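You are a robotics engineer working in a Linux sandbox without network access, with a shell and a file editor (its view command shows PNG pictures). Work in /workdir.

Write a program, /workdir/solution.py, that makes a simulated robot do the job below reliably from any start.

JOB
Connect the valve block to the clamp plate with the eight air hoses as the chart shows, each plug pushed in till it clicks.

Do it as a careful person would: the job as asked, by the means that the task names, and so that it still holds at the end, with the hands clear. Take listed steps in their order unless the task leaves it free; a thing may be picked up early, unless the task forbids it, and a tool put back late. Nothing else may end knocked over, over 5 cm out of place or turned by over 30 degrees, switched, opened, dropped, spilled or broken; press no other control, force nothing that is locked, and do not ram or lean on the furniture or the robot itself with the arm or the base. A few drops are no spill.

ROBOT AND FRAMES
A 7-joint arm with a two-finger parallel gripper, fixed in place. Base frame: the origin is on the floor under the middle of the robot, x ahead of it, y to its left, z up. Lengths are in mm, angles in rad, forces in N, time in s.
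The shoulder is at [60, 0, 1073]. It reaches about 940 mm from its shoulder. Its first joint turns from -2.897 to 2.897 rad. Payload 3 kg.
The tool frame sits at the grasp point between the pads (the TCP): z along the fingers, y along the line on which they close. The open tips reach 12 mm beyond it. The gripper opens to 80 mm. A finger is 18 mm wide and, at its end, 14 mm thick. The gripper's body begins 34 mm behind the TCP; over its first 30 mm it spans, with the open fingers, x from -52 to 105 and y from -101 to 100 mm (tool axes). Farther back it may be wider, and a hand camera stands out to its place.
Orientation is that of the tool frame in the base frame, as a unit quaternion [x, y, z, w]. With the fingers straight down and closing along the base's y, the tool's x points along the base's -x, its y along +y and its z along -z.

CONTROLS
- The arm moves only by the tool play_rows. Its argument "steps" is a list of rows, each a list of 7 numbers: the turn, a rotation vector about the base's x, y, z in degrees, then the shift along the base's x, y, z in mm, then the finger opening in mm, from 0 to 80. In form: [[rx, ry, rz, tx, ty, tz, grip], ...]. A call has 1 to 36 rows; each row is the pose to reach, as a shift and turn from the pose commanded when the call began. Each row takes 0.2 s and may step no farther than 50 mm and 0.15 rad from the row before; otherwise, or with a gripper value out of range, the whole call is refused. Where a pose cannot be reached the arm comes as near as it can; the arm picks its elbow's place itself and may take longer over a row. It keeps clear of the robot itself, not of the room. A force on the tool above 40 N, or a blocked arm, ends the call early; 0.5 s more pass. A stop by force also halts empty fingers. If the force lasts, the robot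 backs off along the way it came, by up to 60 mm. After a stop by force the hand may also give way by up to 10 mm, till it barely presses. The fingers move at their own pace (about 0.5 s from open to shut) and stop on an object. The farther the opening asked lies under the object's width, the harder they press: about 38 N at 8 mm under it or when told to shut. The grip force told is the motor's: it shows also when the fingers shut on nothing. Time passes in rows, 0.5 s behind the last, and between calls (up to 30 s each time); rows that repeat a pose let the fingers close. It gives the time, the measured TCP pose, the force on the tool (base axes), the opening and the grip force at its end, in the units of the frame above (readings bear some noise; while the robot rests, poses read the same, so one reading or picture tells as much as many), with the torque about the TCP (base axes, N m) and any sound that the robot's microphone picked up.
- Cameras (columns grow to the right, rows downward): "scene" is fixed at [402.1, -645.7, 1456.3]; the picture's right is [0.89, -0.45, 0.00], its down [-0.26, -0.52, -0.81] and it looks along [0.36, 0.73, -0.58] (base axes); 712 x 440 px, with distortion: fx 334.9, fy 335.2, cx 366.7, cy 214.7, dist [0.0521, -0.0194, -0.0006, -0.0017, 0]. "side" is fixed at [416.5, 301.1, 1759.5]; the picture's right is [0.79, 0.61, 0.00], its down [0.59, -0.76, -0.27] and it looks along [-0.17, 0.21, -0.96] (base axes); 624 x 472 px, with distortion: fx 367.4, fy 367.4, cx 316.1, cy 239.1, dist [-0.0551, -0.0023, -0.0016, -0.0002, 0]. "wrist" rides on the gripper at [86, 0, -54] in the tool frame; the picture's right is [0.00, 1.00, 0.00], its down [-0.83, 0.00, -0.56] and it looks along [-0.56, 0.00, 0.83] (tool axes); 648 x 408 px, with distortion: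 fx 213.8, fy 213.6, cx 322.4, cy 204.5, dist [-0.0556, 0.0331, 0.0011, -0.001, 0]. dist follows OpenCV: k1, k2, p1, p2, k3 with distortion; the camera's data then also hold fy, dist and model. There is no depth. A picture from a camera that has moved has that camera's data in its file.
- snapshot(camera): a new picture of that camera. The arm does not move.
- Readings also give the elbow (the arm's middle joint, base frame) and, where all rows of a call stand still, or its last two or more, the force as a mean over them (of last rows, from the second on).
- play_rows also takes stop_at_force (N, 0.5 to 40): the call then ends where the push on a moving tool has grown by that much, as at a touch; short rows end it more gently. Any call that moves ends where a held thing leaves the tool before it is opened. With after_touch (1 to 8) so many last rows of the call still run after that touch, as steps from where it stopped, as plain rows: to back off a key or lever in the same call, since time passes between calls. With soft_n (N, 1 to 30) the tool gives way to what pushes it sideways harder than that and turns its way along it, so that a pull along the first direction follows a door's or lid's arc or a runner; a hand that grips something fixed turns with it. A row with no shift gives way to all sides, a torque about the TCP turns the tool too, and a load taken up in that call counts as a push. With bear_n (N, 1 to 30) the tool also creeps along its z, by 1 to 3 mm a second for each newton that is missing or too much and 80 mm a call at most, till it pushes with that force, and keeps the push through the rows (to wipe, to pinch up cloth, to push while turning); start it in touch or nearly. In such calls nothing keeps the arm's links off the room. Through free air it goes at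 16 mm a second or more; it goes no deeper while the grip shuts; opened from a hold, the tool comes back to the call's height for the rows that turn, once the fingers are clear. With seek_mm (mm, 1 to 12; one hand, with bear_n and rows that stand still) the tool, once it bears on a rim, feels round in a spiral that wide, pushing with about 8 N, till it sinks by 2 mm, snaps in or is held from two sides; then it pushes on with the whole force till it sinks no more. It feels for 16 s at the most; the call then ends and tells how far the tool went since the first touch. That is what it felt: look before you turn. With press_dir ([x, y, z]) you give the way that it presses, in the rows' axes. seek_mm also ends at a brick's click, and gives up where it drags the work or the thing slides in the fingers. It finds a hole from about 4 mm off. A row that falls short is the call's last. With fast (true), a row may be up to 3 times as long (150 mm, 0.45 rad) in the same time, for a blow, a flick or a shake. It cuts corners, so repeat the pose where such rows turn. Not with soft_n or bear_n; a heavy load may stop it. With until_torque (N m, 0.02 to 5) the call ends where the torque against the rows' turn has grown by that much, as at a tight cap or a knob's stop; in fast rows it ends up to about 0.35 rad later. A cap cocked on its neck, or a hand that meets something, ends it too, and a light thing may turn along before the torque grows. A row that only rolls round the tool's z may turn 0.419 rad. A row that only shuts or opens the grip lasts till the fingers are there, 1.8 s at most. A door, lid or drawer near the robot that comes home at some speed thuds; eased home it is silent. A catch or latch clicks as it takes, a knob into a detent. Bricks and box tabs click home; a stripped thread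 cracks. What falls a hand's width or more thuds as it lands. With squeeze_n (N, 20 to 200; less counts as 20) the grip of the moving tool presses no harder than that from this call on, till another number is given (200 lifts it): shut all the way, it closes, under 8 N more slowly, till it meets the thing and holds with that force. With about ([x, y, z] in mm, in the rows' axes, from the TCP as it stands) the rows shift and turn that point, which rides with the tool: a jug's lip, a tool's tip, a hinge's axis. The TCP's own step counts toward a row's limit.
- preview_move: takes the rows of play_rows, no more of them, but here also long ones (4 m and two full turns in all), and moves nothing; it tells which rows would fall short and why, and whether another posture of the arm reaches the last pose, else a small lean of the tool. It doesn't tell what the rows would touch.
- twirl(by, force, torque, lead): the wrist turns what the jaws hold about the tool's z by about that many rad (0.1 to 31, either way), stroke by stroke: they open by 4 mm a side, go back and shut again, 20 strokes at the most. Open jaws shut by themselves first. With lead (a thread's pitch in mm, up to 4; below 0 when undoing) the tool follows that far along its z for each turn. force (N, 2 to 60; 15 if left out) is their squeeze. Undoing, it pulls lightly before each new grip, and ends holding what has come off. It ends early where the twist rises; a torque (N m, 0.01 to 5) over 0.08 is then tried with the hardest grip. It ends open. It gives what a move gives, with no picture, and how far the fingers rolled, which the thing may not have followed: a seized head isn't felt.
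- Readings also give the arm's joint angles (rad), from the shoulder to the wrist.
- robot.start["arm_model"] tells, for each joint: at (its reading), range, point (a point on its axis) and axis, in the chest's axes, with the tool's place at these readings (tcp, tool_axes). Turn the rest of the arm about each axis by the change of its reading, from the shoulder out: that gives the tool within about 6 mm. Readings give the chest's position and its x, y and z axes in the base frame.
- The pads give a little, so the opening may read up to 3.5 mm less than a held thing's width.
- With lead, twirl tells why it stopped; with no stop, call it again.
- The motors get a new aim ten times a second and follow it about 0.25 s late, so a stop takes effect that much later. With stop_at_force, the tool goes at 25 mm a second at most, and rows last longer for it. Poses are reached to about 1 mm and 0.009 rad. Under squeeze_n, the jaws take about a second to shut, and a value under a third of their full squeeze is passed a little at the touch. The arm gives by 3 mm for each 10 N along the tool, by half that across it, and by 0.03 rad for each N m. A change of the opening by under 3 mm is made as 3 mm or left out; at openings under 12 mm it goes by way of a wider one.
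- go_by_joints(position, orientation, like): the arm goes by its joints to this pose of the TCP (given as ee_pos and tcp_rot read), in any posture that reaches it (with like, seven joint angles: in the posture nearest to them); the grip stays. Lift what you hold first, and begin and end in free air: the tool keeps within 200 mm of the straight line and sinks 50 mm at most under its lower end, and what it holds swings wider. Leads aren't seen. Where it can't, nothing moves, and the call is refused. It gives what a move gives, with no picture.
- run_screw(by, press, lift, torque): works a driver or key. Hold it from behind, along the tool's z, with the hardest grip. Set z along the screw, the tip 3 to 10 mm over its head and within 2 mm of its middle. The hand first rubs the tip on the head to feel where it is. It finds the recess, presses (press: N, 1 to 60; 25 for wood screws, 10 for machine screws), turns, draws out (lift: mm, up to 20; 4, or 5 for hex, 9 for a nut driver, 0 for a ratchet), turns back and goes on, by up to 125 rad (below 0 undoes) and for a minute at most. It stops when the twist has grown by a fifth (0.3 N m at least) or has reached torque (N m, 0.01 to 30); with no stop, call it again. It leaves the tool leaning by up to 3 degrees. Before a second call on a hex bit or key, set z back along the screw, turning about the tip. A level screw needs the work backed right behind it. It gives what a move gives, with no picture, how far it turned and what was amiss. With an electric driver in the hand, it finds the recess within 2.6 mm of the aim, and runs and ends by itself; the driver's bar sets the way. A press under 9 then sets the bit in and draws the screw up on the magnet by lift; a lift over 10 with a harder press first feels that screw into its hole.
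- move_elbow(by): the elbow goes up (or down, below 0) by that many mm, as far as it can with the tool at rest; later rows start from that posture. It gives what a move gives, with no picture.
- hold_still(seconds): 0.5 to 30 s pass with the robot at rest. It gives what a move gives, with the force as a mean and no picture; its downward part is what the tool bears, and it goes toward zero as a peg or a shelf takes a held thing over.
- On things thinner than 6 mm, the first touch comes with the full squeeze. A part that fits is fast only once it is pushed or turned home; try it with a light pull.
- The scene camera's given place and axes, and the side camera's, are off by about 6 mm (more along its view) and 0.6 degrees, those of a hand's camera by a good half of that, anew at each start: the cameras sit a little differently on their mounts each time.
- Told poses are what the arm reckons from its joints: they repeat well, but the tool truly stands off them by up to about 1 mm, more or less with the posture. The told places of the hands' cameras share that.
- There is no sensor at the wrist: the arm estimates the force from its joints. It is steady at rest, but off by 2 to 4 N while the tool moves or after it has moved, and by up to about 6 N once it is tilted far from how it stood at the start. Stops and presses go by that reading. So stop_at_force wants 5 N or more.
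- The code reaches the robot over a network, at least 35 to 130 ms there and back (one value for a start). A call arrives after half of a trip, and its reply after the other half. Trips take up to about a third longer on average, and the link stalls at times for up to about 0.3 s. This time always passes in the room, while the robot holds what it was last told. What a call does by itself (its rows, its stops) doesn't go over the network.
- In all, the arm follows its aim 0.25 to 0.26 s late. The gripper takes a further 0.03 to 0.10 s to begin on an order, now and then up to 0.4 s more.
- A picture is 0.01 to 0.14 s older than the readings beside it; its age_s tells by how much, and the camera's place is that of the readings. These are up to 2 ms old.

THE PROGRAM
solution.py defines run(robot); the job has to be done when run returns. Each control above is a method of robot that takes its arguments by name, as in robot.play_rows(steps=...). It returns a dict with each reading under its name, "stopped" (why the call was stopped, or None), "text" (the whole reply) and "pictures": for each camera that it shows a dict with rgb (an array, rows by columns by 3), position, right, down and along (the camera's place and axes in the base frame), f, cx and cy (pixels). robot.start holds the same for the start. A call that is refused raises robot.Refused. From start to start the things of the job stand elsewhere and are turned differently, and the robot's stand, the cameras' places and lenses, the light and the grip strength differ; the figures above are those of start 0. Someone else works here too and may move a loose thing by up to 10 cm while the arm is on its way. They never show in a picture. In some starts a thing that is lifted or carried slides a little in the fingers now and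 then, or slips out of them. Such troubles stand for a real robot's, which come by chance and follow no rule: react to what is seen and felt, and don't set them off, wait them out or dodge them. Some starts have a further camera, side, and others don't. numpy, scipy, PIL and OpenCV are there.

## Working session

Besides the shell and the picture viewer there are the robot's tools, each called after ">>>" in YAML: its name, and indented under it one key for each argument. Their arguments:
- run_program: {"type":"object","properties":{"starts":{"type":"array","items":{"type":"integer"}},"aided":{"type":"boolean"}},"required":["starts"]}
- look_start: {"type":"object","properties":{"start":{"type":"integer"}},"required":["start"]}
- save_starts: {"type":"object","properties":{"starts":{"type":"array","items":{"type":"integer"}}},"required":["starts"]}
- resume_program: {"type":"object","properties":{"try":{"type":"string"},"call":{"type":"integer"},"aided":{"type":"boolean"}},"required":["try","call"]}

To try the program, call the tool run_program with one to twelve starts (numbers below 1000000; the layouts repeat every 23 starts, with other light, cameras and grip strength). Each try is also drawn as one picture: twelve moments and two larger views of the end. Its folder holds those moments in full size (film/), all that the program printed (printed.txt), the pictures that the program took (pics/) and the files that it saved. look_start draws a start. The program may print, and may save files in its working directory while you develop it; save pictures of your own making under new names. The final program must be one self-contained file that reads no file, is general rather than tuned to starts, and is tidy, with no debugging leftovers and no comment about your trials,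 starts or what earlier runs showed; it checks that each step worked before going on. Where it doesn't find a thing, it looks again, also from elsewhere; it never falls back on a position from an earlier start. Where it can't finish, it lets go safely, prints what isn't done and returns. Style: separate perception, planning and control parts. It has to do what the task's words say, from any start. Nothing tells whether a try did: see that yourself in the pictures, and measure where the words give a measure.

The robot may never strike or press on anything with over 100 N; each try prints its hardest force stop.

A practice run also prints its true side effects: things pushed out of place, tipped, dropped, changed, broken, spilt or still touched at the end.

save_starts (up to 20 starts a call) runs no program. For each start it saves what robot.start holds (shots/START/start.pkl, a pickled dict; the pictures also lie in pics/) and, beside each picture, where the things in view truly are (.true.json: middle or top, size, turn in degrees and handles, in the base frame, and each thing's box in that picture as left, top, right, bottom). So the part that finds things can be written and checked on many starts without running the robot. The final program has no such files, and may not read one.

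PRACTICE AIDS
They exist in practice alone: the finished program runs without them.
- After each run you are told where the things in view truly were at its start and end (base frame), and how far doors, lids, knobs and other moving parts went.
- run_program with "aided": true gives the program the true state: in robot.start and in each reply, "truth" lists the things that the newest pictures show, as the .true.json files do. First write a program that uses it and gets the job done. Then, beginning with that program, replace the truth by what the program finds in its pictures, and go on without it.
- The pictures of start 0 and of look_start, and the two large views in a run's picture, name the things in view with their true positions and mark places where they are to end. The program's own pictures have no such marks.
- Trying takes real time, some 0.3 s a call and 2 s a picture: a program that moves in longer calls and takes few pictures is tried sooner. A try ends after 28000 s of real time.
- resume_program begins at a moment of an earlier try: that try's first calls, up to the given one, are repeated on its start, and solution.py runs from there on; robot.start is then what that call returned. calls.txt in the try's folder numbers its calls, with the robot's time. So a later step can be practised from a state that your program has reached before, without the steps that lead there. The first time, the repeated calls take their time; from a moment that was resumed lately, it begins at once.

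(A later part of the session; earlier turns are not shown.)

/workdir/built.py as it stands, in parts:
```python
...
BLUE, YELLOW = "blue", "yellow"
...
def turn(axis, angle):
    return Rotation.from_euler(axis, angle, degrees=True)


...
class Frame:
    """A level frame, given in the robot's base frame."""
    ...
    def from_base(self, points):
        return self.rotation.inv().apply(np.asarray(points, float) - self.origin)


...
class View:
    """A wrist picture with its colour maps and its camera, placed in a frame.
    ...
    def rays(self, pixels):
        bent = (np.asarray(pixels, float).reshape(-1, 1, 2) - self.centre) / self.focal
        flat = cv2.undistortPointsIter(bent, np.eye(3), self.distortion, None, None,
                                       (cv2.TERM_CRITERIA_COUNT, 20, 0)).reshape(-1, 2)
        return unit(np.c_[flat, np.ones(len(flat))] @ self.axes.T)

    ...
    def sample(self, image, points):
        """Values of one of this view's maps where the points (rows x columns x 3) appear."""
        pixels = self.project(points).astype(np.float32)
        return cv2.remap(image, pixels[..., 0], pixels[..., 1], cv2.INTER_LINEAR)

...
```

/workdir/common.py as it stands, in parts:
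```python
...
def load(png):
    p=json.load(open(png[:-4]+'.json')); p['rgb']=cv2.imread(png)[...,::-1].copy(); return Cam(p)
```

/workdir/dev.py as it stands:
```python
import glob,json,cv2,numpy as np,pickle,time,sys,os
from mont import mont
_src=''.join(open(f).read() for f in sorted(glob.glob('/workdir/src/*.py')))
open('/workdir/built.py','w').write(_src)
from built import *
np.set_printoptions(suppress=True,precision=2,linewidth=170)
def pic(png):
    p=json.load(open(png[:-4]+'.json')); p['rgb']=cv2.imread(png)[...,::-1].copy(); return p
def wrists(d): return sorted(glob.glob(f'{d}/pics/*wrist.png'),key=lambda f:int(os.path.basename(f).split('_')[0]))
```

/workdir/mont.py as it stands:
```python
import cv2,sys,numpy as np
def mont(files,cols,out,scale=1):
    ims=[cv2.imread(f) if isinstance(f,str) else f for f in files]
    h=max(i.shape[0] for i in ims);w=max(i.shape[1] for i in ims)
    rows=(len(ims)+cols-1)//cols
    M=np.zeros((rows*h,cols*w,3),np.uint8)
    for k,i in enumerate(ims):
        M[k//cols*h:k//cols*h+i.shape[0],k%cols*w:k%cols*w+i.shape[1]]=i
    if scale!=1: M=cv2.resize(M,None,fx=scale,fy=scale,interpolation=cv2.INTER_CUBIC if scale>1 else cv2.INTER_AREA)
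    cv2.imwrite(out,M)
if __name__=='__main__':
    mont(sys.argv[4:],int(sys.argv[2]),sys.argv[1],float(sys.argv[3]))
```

View /workdir/v/charts.png

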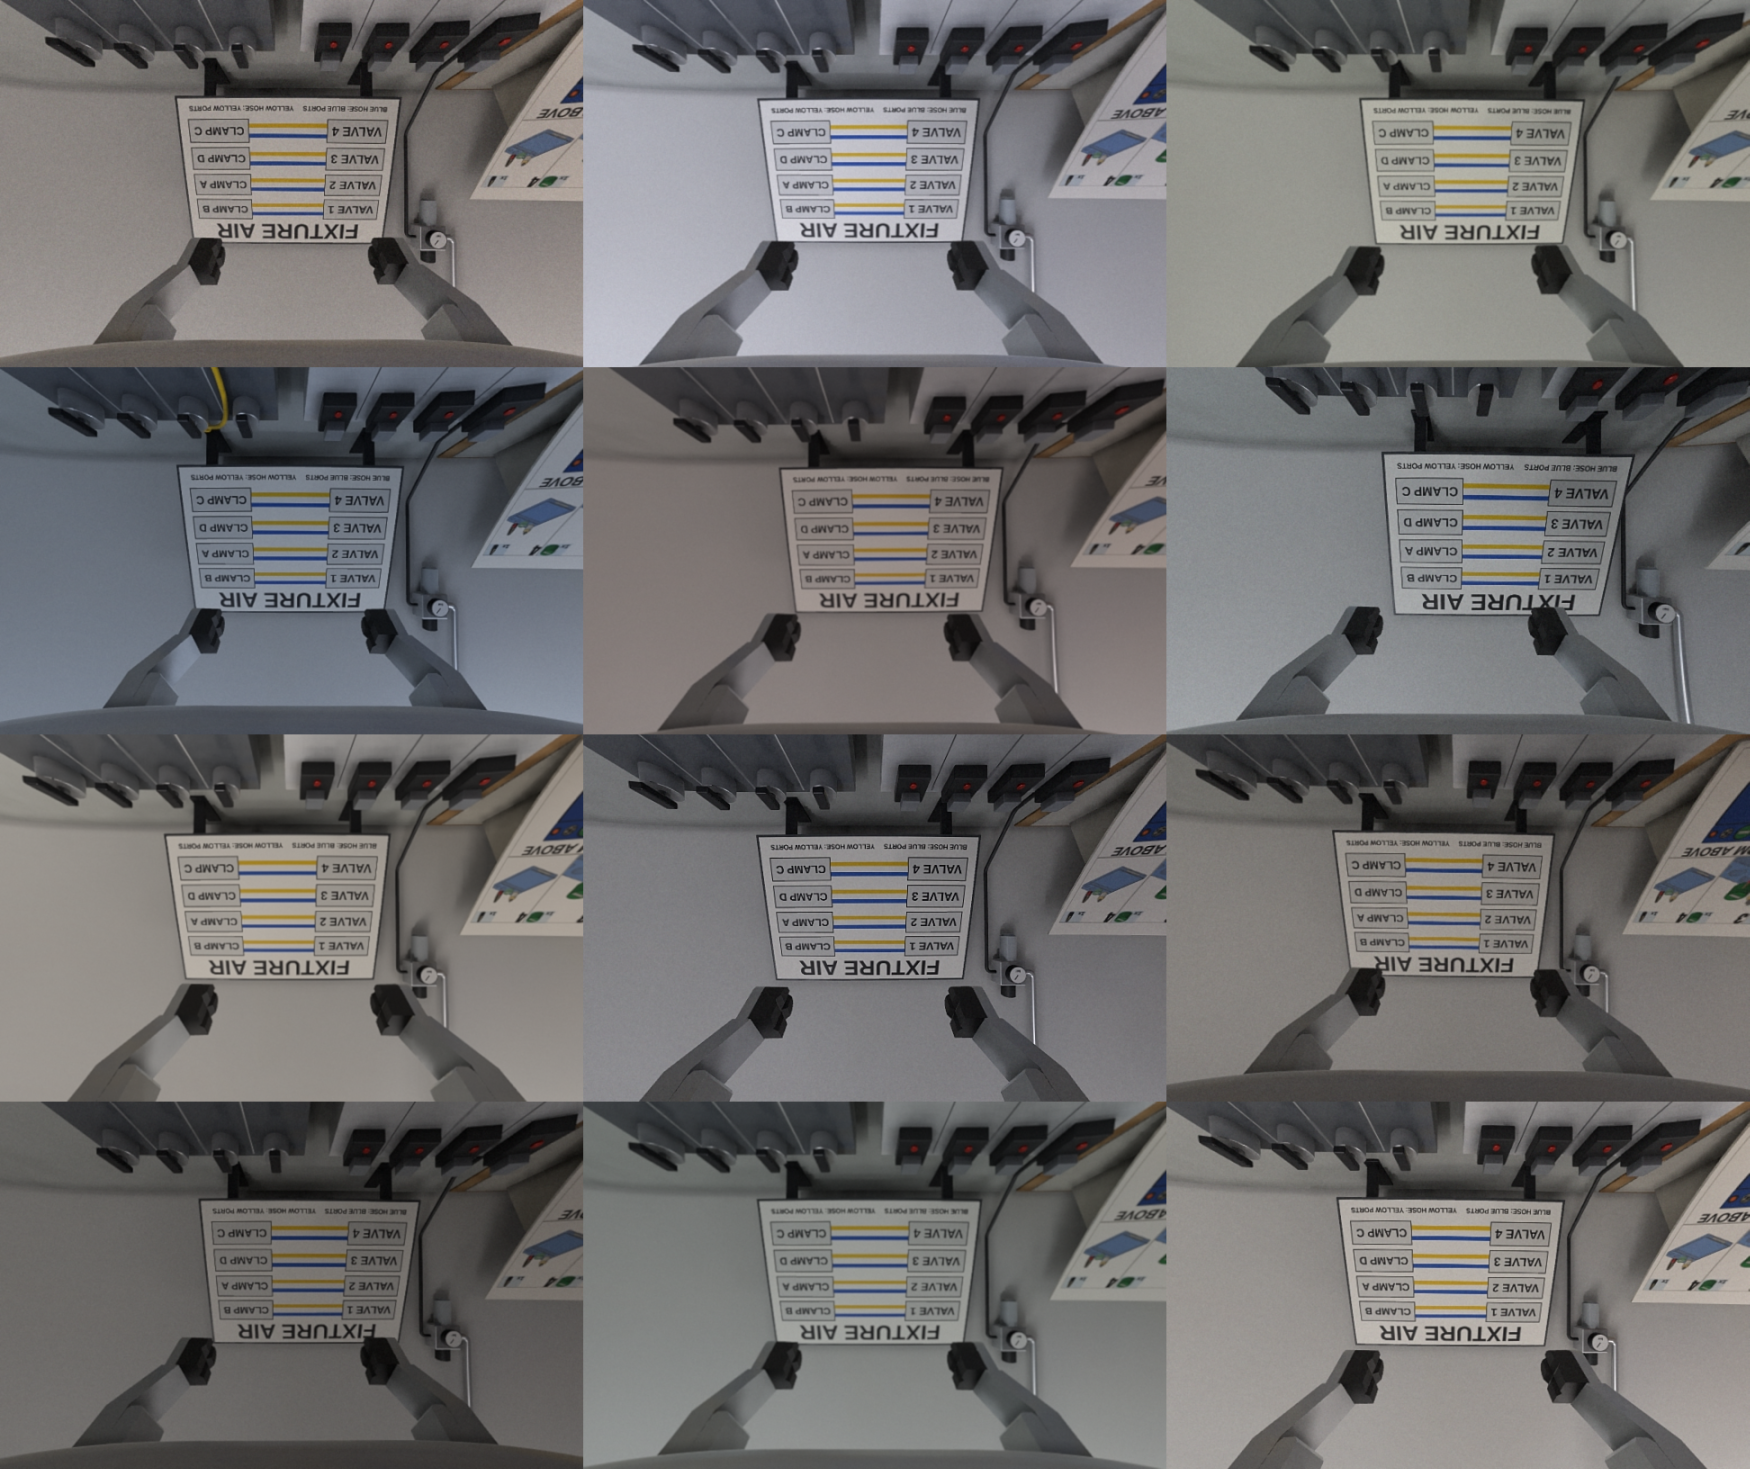

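```bash
cd /workdir; cat > t_chart0.py <<'E'
from dev import *
cal=pickle.load(open('cal.pkl','rb'))
ims=[]
for s in range(23):
    b,m=cal[s]; fr=Frame(b[0].first-[0,0,30],b[0].yaw)
    v=View(pic(wrists(f'sv/{s}')[8]),fr,m)
    # bars
    n,lab,st,mid=cv2.connectedComponentsWithStats((v.tint[YELLOW]>0.4).astype(np.uint8))
    bars=[]
    for l in range(1,n):
        if st[l,2]>40 and st[l,3]<0.25*st[l,2]:
            r,c=np.nonzero(lab==l); k=np.polyfit(c,r,1); x=np.array([c.max()+.5,c.min()-.5]); bars.append(np.c_[x,np.polyval(k,x)])
    bars=sorted(bars,key=lambda b:-b[0,1])
    print(s,len(bars),v.position)
    R=v.rays(np.reshape(bars,(-1,2)))@v.axes; R=R[:,:2]/R[:,2:]
    src=np.array([[x,y] for y in range(4) for x in (0,1)],float)*[100,36]
    H,_=cv2.findHomography(src,R)
    g=np.stack(np.meshgrid(np.arange(-90,200,.25),np.arange(-25,130,.25)),-1)
    P=np.concatenate([g,np.ones_like(g[...,:1])],-1)@H.T; P=P/P[...,2:]
    ims.append(np.clip(v.sample(v.light,P@v.axes.T+v.position)*150,0,255).astype(np.uint8)[...,None].repeat(3,2))
mont([ims[i] for i in (0,4,8,10)],2,'v/chart2.png',0.8)
E
python3 t_chart0.py
```

```text
0 4 [ 272.87 -158.33  243.99]
1 4 [ 267.95 -165.65  240.82]
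2 4 [ 311.   -161.37  236.55]
3 4 [ 280.41 -157.63  238.46]
4 4 [ 312.93 -162.03  236.63]
5 4 [ 364.23 -121.54  242.36]
6 4 [ 253.61 -159.23  236.85]
7 4 [ 272.67 -163.46  237.13]
8 4 [ 254.35 -164.5   243.67]
9 4 [ 318.79 -165.63  242.85]
10 4 [ 272.09 -161.56  241.5 ]
11 4 [ 269.35 -157.28  238.62]
12 4 [ 345.89 -181.35  236.94]
13 4 [ 254.61 -156.87  237.45]
14 4 [ 246.26 -160.76  237.83]
15 4 [ 259.42 -160.87  236.93]
16 4 [ 282.22 -163.68  240.68]
17 4 [ 231.31 -161.99  237.84]
18 4 [ 301.38 -169.56  243.57]
19 4 [ 293.27 -158.43  240.36]
20 4 [ 279.97 -147.74  232.7 ]
21 4 [ 275.   -158.42  239.24]
22 4 [ 282.38 -162.73  240.03]
```

View /workdir/v/chart2.png

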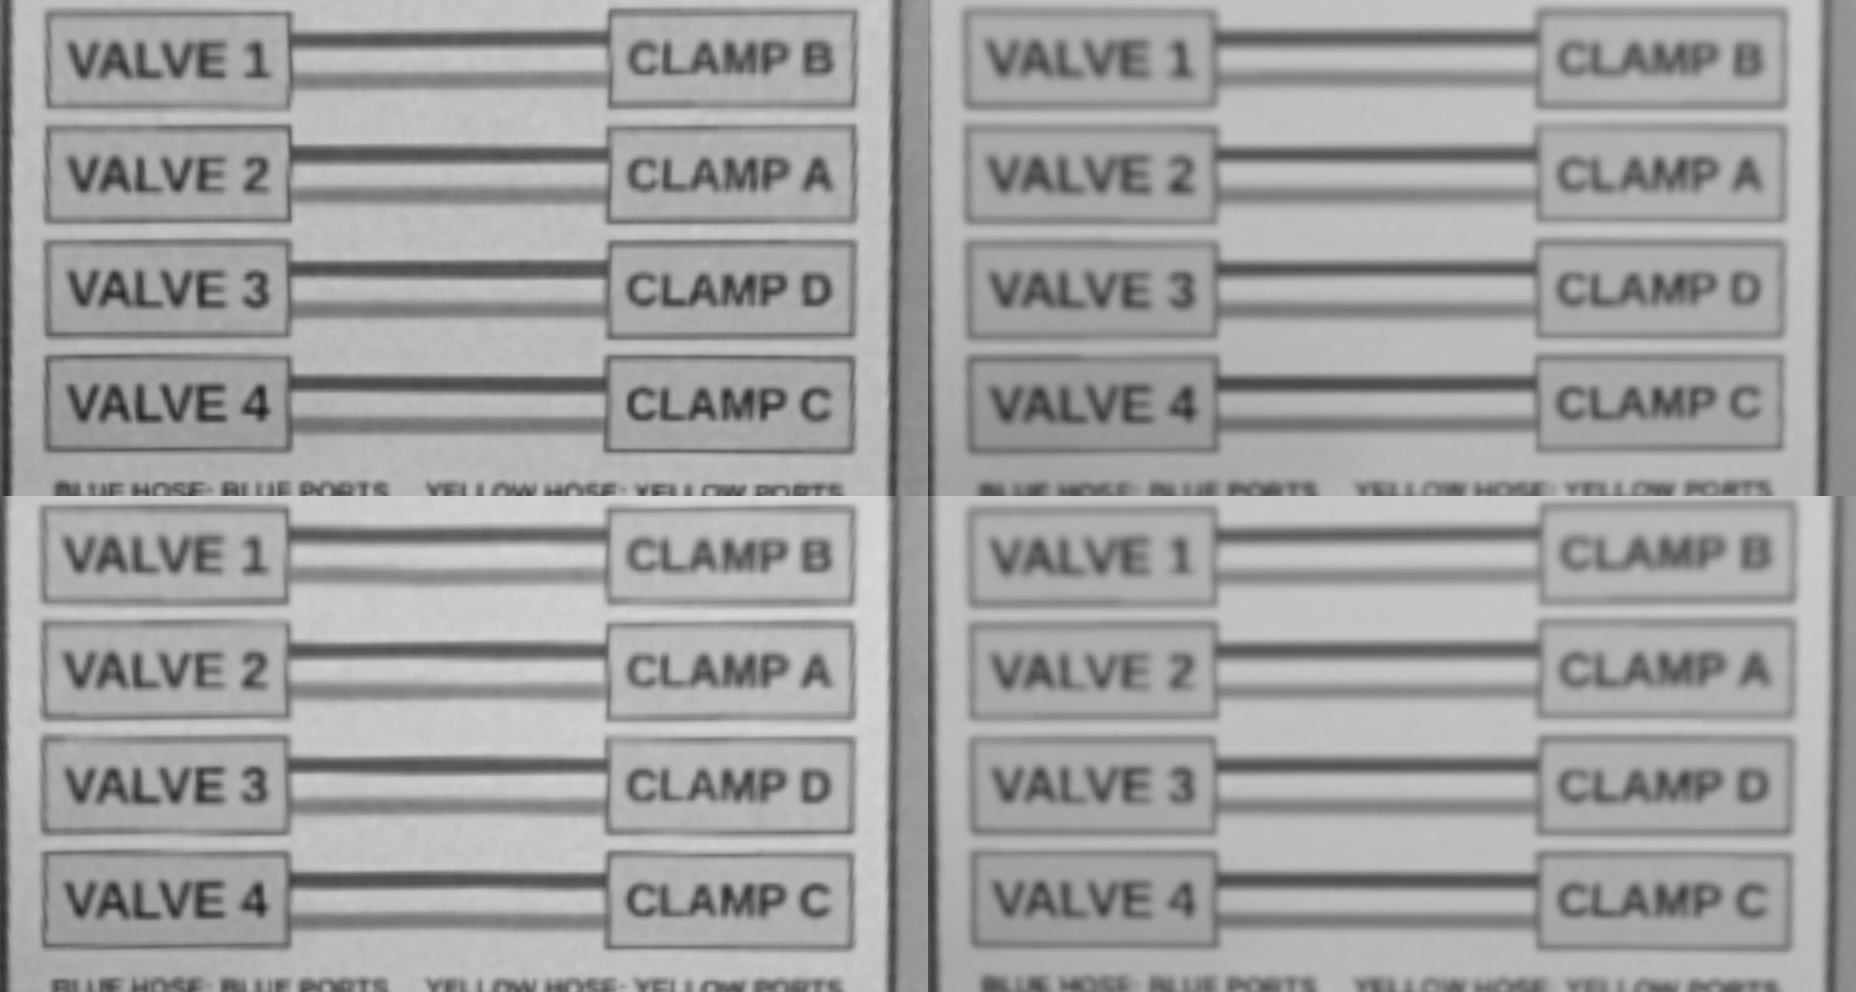

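```bash
cd /workdir; cat > src/30_chart.py <<'E'


# ======================================================================================
# Perception: the chart
# ======================================================================================

# Strokes of the signs that end the chart's labels, in a box from -1 to 1 (y downward).
CLAMP_SIGNS = [
    [[(-1, 1), (0, -1), (1, 1)], [(-0.7, 0.45), (0.7, 0.45)]],
    [[(-0.9, 0), (0.5, 0), (0.85, -0.5), (0.4, -1), (-0.9, -1), (-0.9, 1), (0.5, 1), (1, 0.5), (0.5, 0)]],
    [[(1, -0.6), (0.3, -1), (-0.5, -0.9), (-1, -0.3), (-1, 0.3), (-0.5, 0.9), (0.3, 1), (1, 0.6)]],
    [[(-0.9, -1), (0.3, -1), (1, -0.4), (1, 0.4), (0.3, 1), (-0.9, 1), (-0.9, -1)]]]
VALVE_SIGNS = [
    [[(-0.8, -0.6), (0.1, -1), (0.1, 1)], [(-0.8, 1), (0.9, 1)]],
    [[(-0.8, -0.6), (-0.3, -1), (0.4, -1), (0.8, -0.5), (0.5, -0.1), (-0.8, 0.8), (-0.8, 1), (0.9, 1)]],
    [[(-0.8, -0.7), (0, -1), (0.7, -0.7), (0.6, -0.2), (-0.1, 0), (0.7, 0.2), (0.8, 0.7), (0, 1), (-0.8, 0.7)]],
    [[(0.5, 1), (0.5, -1), (-0.9, 0.5), (1, 0.5)]]]


def draw_sign(strokes, half_size):
    canvas = np.zeros((64, 56), np.float32)
    lines = [np.int32(np.array(stroke) * half_size + [28, 32]) for stroke in strokes]
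    return cv2.GaussianBlur(cv2.polylines(canvas, lines, False, 1.0, 7), (0, 0), 3.0)


def chart_bars(view):
    """End pixels (valve end first) of the chart's yellow lines, from the top row down."""
    count, labels, stats, _ = cv2.connectedComponentsWithStats((view.tint[YELLOW] > 0.4).astype(np.uint8))
    bars = []
    for label in range(1, count):
        if stats[label, 2] > 35 and stats[label, 3] < 0.25 * stats[label, 2]:
            rows, columns = np.nonzero(labels == label)
            ends = np.array([columns.max() + 0.5, columns.min() - 0.5])
            bars.append(np.c_[ends, np.polyval(np.polyfit(columns, rows, 1), ends)])
    return sorted(bars, key=lambda bar: -bar[0, 1])


def read_chart(view):
    """For each valve the number of its clamp (A is 0), or None if the chart isn't read surely."""
    line_ends = np.array([[x, 36.0 * row] for row in range(4) for x in (0.0, 100.0)])
    for bars in itertools.combinations(chart_bars(view), 4):
        rays = view.rays(np.reshape(bars, (-1, 2))) @ view.axes
        flat = rays[:, :2] / rays[:, 2:]
        plane, _ = cv2.findHomography(line_ends, flat)
        if plane is None or np.abs(cv2.perspectiveTransform(line_ends[None], plane) - flat).max() > 0.012:
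            continue

        def read_column(x, signs, half_size):
            fits = np.zeros((4, 4))
            for row in range(4):
                grid = np.stack(np.meshgrid(x + np.arange(-11, 11, 0.25),
                                            36 * row - 7 + np.arange(-11, 11, 0.25)), axis=-1)
                seen = np.dstack([cv2.perspectiveTransform(grid, plane), np.ones(grid.shape[:2])])
                ink = -view.sample(view.light, seen @ view.axes.T + view.position)
                fits[row] = [cv2.matchTemplate(ink, draw_sign(sign, half_size), cv2.TM_CCOEFF_NORMED).max()
                             for sign in signs]
            order = linear_sum_assignment(-fits)[1]
            sure = fits[range(4), order].min() > 0.6 and (fits.argmax(axis=1) == order).sum() >= 3
            return order if sure else None

        valves, clamps = read_column(-10.0, VALVE_SIGNS, (15, 19)), read_column(165.5, CLAMP_SIGNS, (15, 17))
        if valves is not None and clamps is not None:
            return [int(clamp) for _, clamp in sorted(zip(valves, clamps))]
    return None
E
cat > t_chart.py <<'E'
from dev import *
import built
cal=pickle.load(open('cal.pkl','rb'))
orig=built.linear_sum_assignment
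def spy(c):
    f=-c; o=orig(c); s=np.sort(f,1)
    print('   fit',f[o].round(2),'margin',(f[o]-np.where(np.eye(4)[o[1]]>0,-1,f).max(1)).round(2),end='')
    return o
built.linear_sum_assignment=spy
for s in range(23):
    v=View(pic(wrists(f'sv/{s}')[8]))
    print(s,read_chart(v))
E
python3 t_chart.py
```

```text
   fit [0.98 0.97 0.97 0.96] margin [0.13 0.13 0.13 0.21]   fit [0.97 0.98 0.96 0.98] margin [0.12 0.23 0.07 0.12]0 [1, 0, 3, 2]
   fit [0.98 0.97 0.98 0.97] margin [0.12 0.1  0.11 0.21]   fit [0.96 0.98 0.97 0.98] margin [0.15 0.23 0.08 0.12]1 [1, 0, 3, 2]
   fit [0.97 0.97 0.97 0.97] margin [0.1  0.11 0.12 0.19]   fit [0.95 0.98 0.96 0.98] margin [0.15 0.22 0.08 0.12]2 [1, 0, 3, 2]
   fit [0.97 0.98 0.97 0.97] margin [0.12 0.14 0.13 0.2 ]   fit [0.97 0.99 0.97 0.98] margin [0.13 0.22 0.09 0.13]3 [1, 0, 3, 2]
   fit [0.96 0.96 0.97 0.98] margin [0.1  0.11 0.1  0.21]   fit [0.94 0.98 0.96 0.98] margin [0.14 0.22 0.07 0.11]4 [1, 0, 3, 2]
   fit [0.98 0.98 0.95 0.96] margin [0.14 0.15 0.11 0.22]   fit [0.98 0.98 0.94 0.97] margin [0.16 0.24 0.08 0.13]5 [1, 0, 3, 2]
   fit [0.97 0.97 0.98 0.99] margin [0.12 0.12 0.11 0.23]   fit [0.95 0.98 0.96 0.98] margin [0.15 0.22 0.07 0.12]6 [1, 0, 3, 2]
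   fit [0.98 0.97 0.97 0.95] margin [0.14 0.14 0.1  0.22]   fit [0.98 0.98 0.97 0.98] margin [0.12 0.23 0.09 0.12]7 [1, 0, 3, 2]
   fit [0.98 0.98 0.98 0.98] margin [0.13 0.14 0.13 0.23]   fit [0.97 0.99 0.96 0.98] margin [0.12 0.24 0.06 0.13]8 [1, 0, 3, 2]
   fit [0.97 0.96 0.98 0.96] margin [0.13 0.09 0.12 0.23]   fit [0.96 0.98 0.95 0.98] margin [0.15 0.23 0.06 0.12]9 [1, 0, 3, 2]
   fit [0.93 0.94 0.98 0.97] margin [0.08 0.08 0.1  0.23]   fit [0.95 0.97 0.95 0.97] margin [0.12 0.21 0.06 0.12]10 [1, 0, 3, 2]
   fit [0.99 0.98 0.98 0.97] margin [0.14 0.13 0.12 0.21]   fit [0.97 0.98 0.98 0.98] margin [0.12 0.22 0.1  0.12]11 [1, 0, 3, 2]
   fit [0.96 0.97 0.98 0.97] margin [0.11 0.11 0.11 0.21]   fit [0.96 0.98 0.96 0.98] margin [0.12 0.21 0.07 0.11]12 [1, 0, 3, 2]
   fit [0.99 0.98 0.96 0.98] margin [0.15 0.14 0.13 0.23]   fit [0.97 0.98 0.96 0.98] margin [0.12 0.22 0.09 0.12]13 [1, 0, 3, 2]
   fit [0.98 0.97 0.98 0.96] margin [0.12 0.13 0.12 0.24]   fit [0.96 0.98 0.97 0.98] margin [0.12 0.21 0.1  0.12]14 [1, 0, 3, 2]
   fit [0.97 0.97 0.97 0.98] margin [0.11 0.11 0.11 0.21]   fit [0.95 0.98 0.95 0.97] margin [0.14 0.22 0.06 0.13]15 [1, 0, 3, 2]
   fit [0.98 0.97 0.97 0.97] margin [0.13 0.15 0.11 0.22]   fit [0.97 0.98 0.97 0.98] margin [0.15 0.22 0.11 0.12]16 [1, 0, 3, 2]
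   fit [0.96 0.97 0.97 0.96] margin [0.16 0.15 0.13 0.24]   fit [0.97 0.98 0.97 0.98] margin [0.11 0.24 0.1  0.12]17 [1, 0, 3, 2]
   fit [0.98 0.98 0.97 0.97] margin [0.12 0.13 0.13 0.21]   fit [0.97 0.99 0.95 0.98] margin [0.14 0.23 0.09 0.12]18 [1, 0, 3, 2]
   fit [0.98 0.99 0.98 0.97] margin [0.13 0.14 0.13 0.23]   fit [0.97 0.99 0.95 0.98] margin [0.11 0.23 0.07 0.13]19 [1, 0, 3, 2]
   fit [0.97 0.98 0.97 0.98] margin [0.13 0.15 0.11 0.2 ]   fit [0.97 0.98 0.96 0.98] margin [0.14 0.23 0.08 0.13]20 [1, 0, 3, 2]
   fit [0.98 0.98 0.98 0.97] margin [0.14 0.12 0.13 0.23]   fit [0.97 0.98 0.96 0.98] margin [0.14 0.21 0.08 0.13]21 [1, 0, 3, 2]
   fit [0.95 0.95 0.97 0.97] margin [0.08 0.08 0.12 0.21]   fit [0.92 0.97 0.95 0.96] margin [0.1  0.21 0.05 0.1 ]22 [1, 0, 3, 2]
```

```bash
cd /workdir; sed -i 's/order\].min() > 0.6/order].min() > 0.8/' src/30_chart.py; cat > t_ortho.py <<'E'
from dev import *
cal=pickle.load(open('cal.pkl','rb'))
def ortho(v,z=4):
    X,Y=np.meshgrid(np.arange(-160,740,1.),np.arange(60,-360,-1.))
    P=np.dstack([X,Y,np.full_like(X,z)])
    return np.clip(v.sample(v.rgb,P)*150,0,255).astype(np.uint8)[...,::-1].copy()
ims=[]
for s in range(23):
    b,m=cal[s]; fr=Frame(b[0].first-[0,0,30],b[0].yaw)
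    v=View(pic(wrists(f'sv/{s}')[2]),fr,m)
    o=ortho(v); cv2.putText(o,str(s),(10,30),0,1,(0,0,255),2); ims.append(o)
mont(ims[:12],3,'v/o1.png',0.72);mont(ims[12:],3,'v/o2.png',0.72)
E
python3 t_ortho.py
```

```text
(no output)
```

View /workdir/v/o1.png

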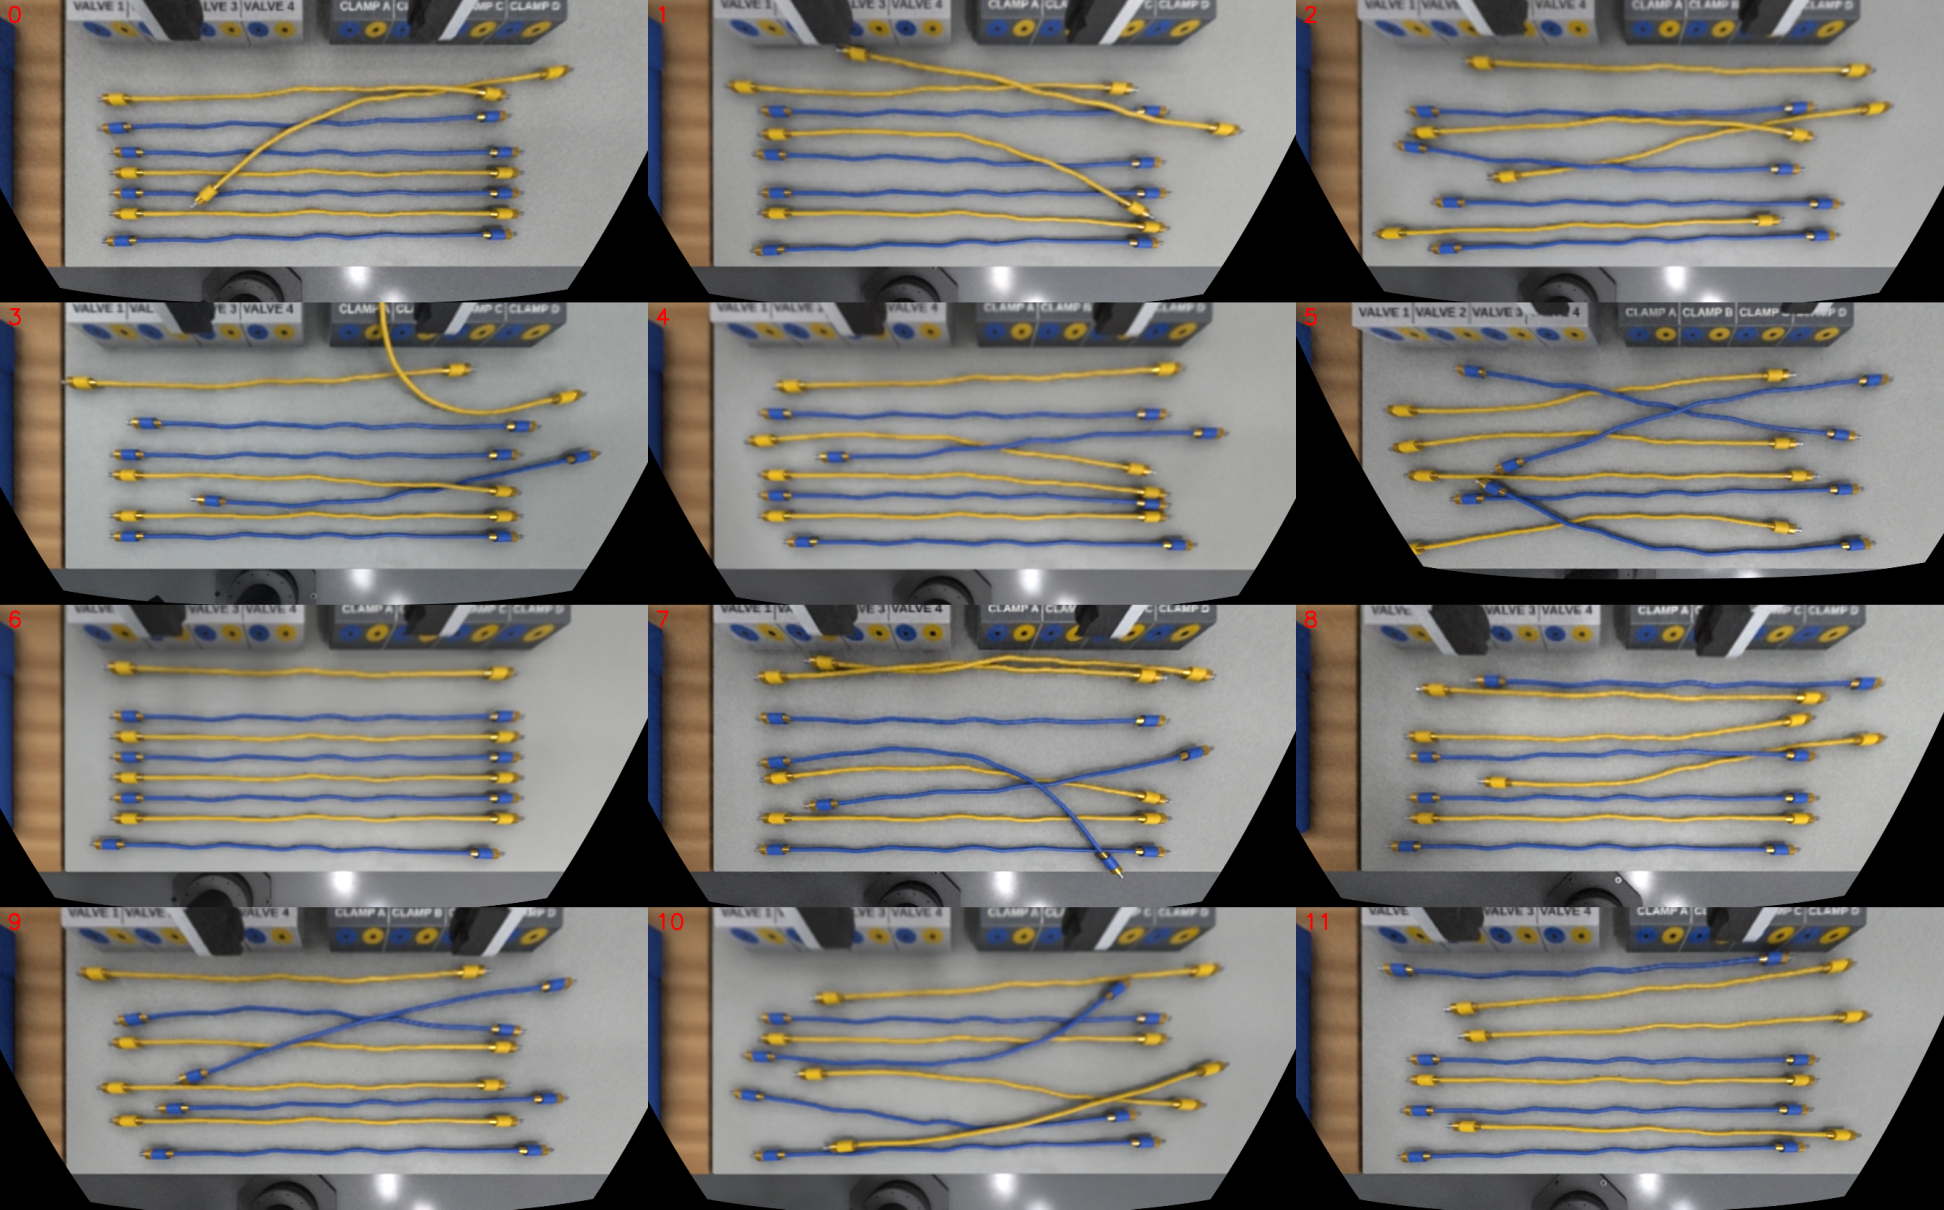

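View /workdir/v/o2.png

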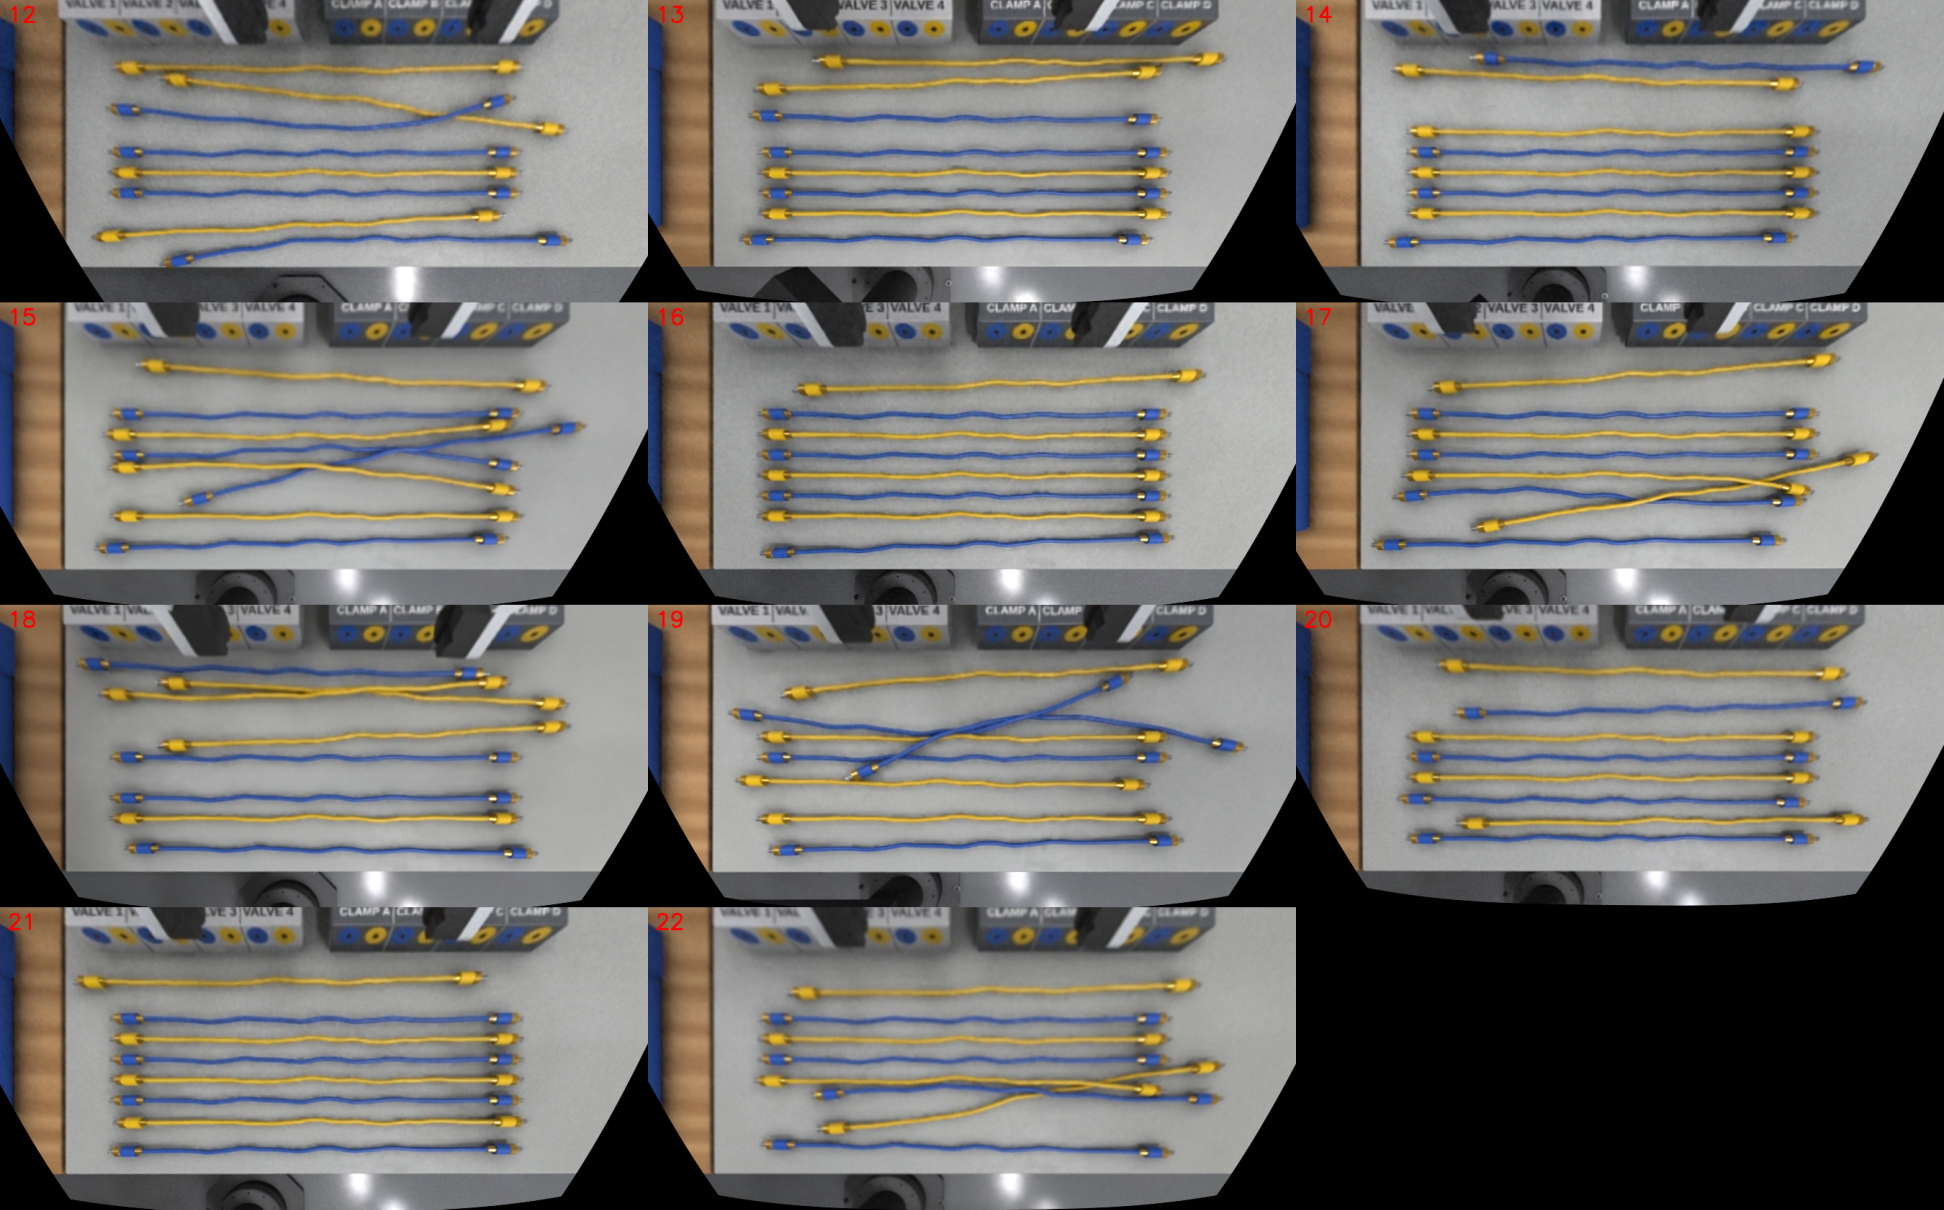

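```bash
cd /workdir; cat > t_reach.py <<'E'
from dev import *
cal=pickle.load(open('cal.pkl','rb'))
def tool(yaw,pitch=0,roll=0): return turn('z',yaw)*turn('y',-pitch)*turn('x',roll)*Rotation.from_quat([0,1,0,0])
def span(sh,p,R):
    z=R.apply([0,0,1]); d=np.array(p)-207*z-sh; a=d@z; b=np.sqrt(d@d-a*a); return np.hypot(a,b-88)
for s in range(23):
    b,m=cal[s]; fr=Frame(b[0].first-[0,0,30],b[0].yaw)
    sh=fr.from_base([60,0,1073]); 
    o=[]
    for x in (558,524,490,456,422):
        p=[x,-14,36]
        best=None
        for roll in (0,8):
            pp=next((pi for pi in range(0,40) if min(span(sh,p,tool(90,pi,r)) for r in (roll,-roll))<705),99); o.append(pp)
    print(s,sh.round(),o, 'near',[round(span(sh,[x,-290,14],tool(90))) for x in (0,300)])
E
python3 t_reach.py; python3 - <<'E'
import pickle
s=pickle.load(open('/workdir/shots/6/start.pkl','rb')); print(s.keys()); print(s['arm_model'])
E
```

```text
0 [  60. -692.  333.] [24, 17, 14, 8, 6, 1, 0, 0, 0, 0] near [338, 397]
1 [ 109. -691.  332.] [10, 5, 3, 0, 0, 0, 0, 0, 0, 0] near [346, 374]
2 [  58. -691.  331.] [24, 17, 14, 8, 6, 1, 0, 0, 0, 0] near [336, 396]
3 [  90. -599.  333.] [0, 0, 0, 0, 0, 0, 0, 0, 0, 0] near [259, 307]
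4 [ 140. -648.  332.] [0, 0, 0, 0, 0, 0, 0, 0, 0, 0] near [317, 324]
5 [  49. -530.  332.] [0, 0, 0, 0, 0, 0, 0, 0, 0, 0] near [193, 282]
6 [ -42. -642.  333.] [99, 99, 30, 20, 16, 9, 6, 0, 0, 0] near [289, 418]
7 [  92. -651.  332.] [1, 0, 0, 0, 0, 0, 0, 0, 0, 0] near [306, 347]
8 [ 291. -698.  331.] [0, 0, 0, 0, 0, 0, 0, 0, 0, 0] near [427, 338]
9 [  91. -650.  333.] [1, 0, 0, 0, 0, 0, 0, 0, 0, 0] near [305, 347]
10 [  59. -691.  332.] [24, 17, 13, 8, 6, 1, 0, 0, 0, 0] near [336, 395]
11 [ 191. -700.  332.] [0, 0, 0, 0, 0, 0, 0, 0, 0, 0] near [381, 354]
12 [  91. -699.  332.] [17, 11, 9, 4, 2, 0, 0, 0, 0, 0] near [349, 387]
13 [  90. -550.  333.] [0, 0, 0, 0, 0, 0, 0, 0, 0, 0] near [218, 270]
14 [ 143. -600.  332.] [0, 0, 0, 0, 0, 0, 0, 0, 0, 0] near [276, 282]
15 [  60. -643.  332.] [6, 0, 0, 0, 0, 0, 0, 0, 0, 0] near [291, 356]
16 [  57. -642.  332.] [7, 0, 0, 0, 0, 0, 0, 0, 0, 0] near [291, 357]
17 [  10. -642.  331.] [22, 14, 10, 4, 2, 0, 0, 0, 0, 0] near [287, 385]
18 [ 159. -691.  332.] [0, 0, 0, 0, 0, 0, 0, 0, 0, 0] near [361, 355]
19 [  61. -591.  333.] [0, 0, 0, 0, 0, 0, 0, 0, 0, 0] near [246, 317]
20 [  59. -643.  332.] [7, 0, 0, 0, 0, 0, 0, 0, 0, 0] near [292, 357]
21 [  60. -692.  333.] [24, 17, 14, 8, 6, 1, 0, 0, 0, 0] near [338, 396]
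22 [   8. -642.  332.] [22, 14, 11, 4, 2, 0, 0, 0, 0, 0] near [286, 385]
dict_keys(['stopped', 'text', 't', 'ee_pos', 'tcp_rot', 'force', 'torque', 'opening', 'grip_force', 'joint angles', 'elbow', 'chest position', 'chest axes', 'pictures', 'arm_model'])
{'at': [1.00077, -0.07191, 0.01326, 2.15007, 0.00087, 1.06378, 1.01404], 'range': [[-2.86234, 2.86234], [-1.72788, 1.72788], [-2.86234, 2.86234], [0.10472, 3.03687], [-2.86234, 2.86234], [-0.57596, 3.12414], [-3.64774, 2.07694]], 'point': [[60.0, 0.0, 0.0], [60.0, 0.0, 0.0], [47.7, -19.1, 315.2], [91.2, 50.7, 321.1], [289.9, 369.6, 206.7], [289.9, 369.6, 206.7], [336.4, 444.3, 99.6]], 'axis': [[0.0, 0.0, 1.0], [-0.8419, 0.5397, 0.0], [-0.0388, -0.0605, 0.9974], [-0.8489, 0.5285, -0.001], [0.4623, 0.7418, -0.4858], [-0.8487, 0.5289, -0.0001], [0.0, -0.0003, -1.0]], 'slides': [False, False, False, False, False, False, False], 'tcp': [336.4, 444.3, -0.4], 'tool_axes': [[-1.0, 0.0005, 0.0], [0.0005, 1.0, -0.0003], [0.0, -0.0003, -1.0]]}
```

```bash
cd /workdir; python3 - <<'E'
from dev import *
fs=[wrists(f'sv/{s}')[k] for s in (1,5,22) for k in (10,12,13)]
mont(fs,3,'v/close.png',1)
E
```

```text
(no output)
```

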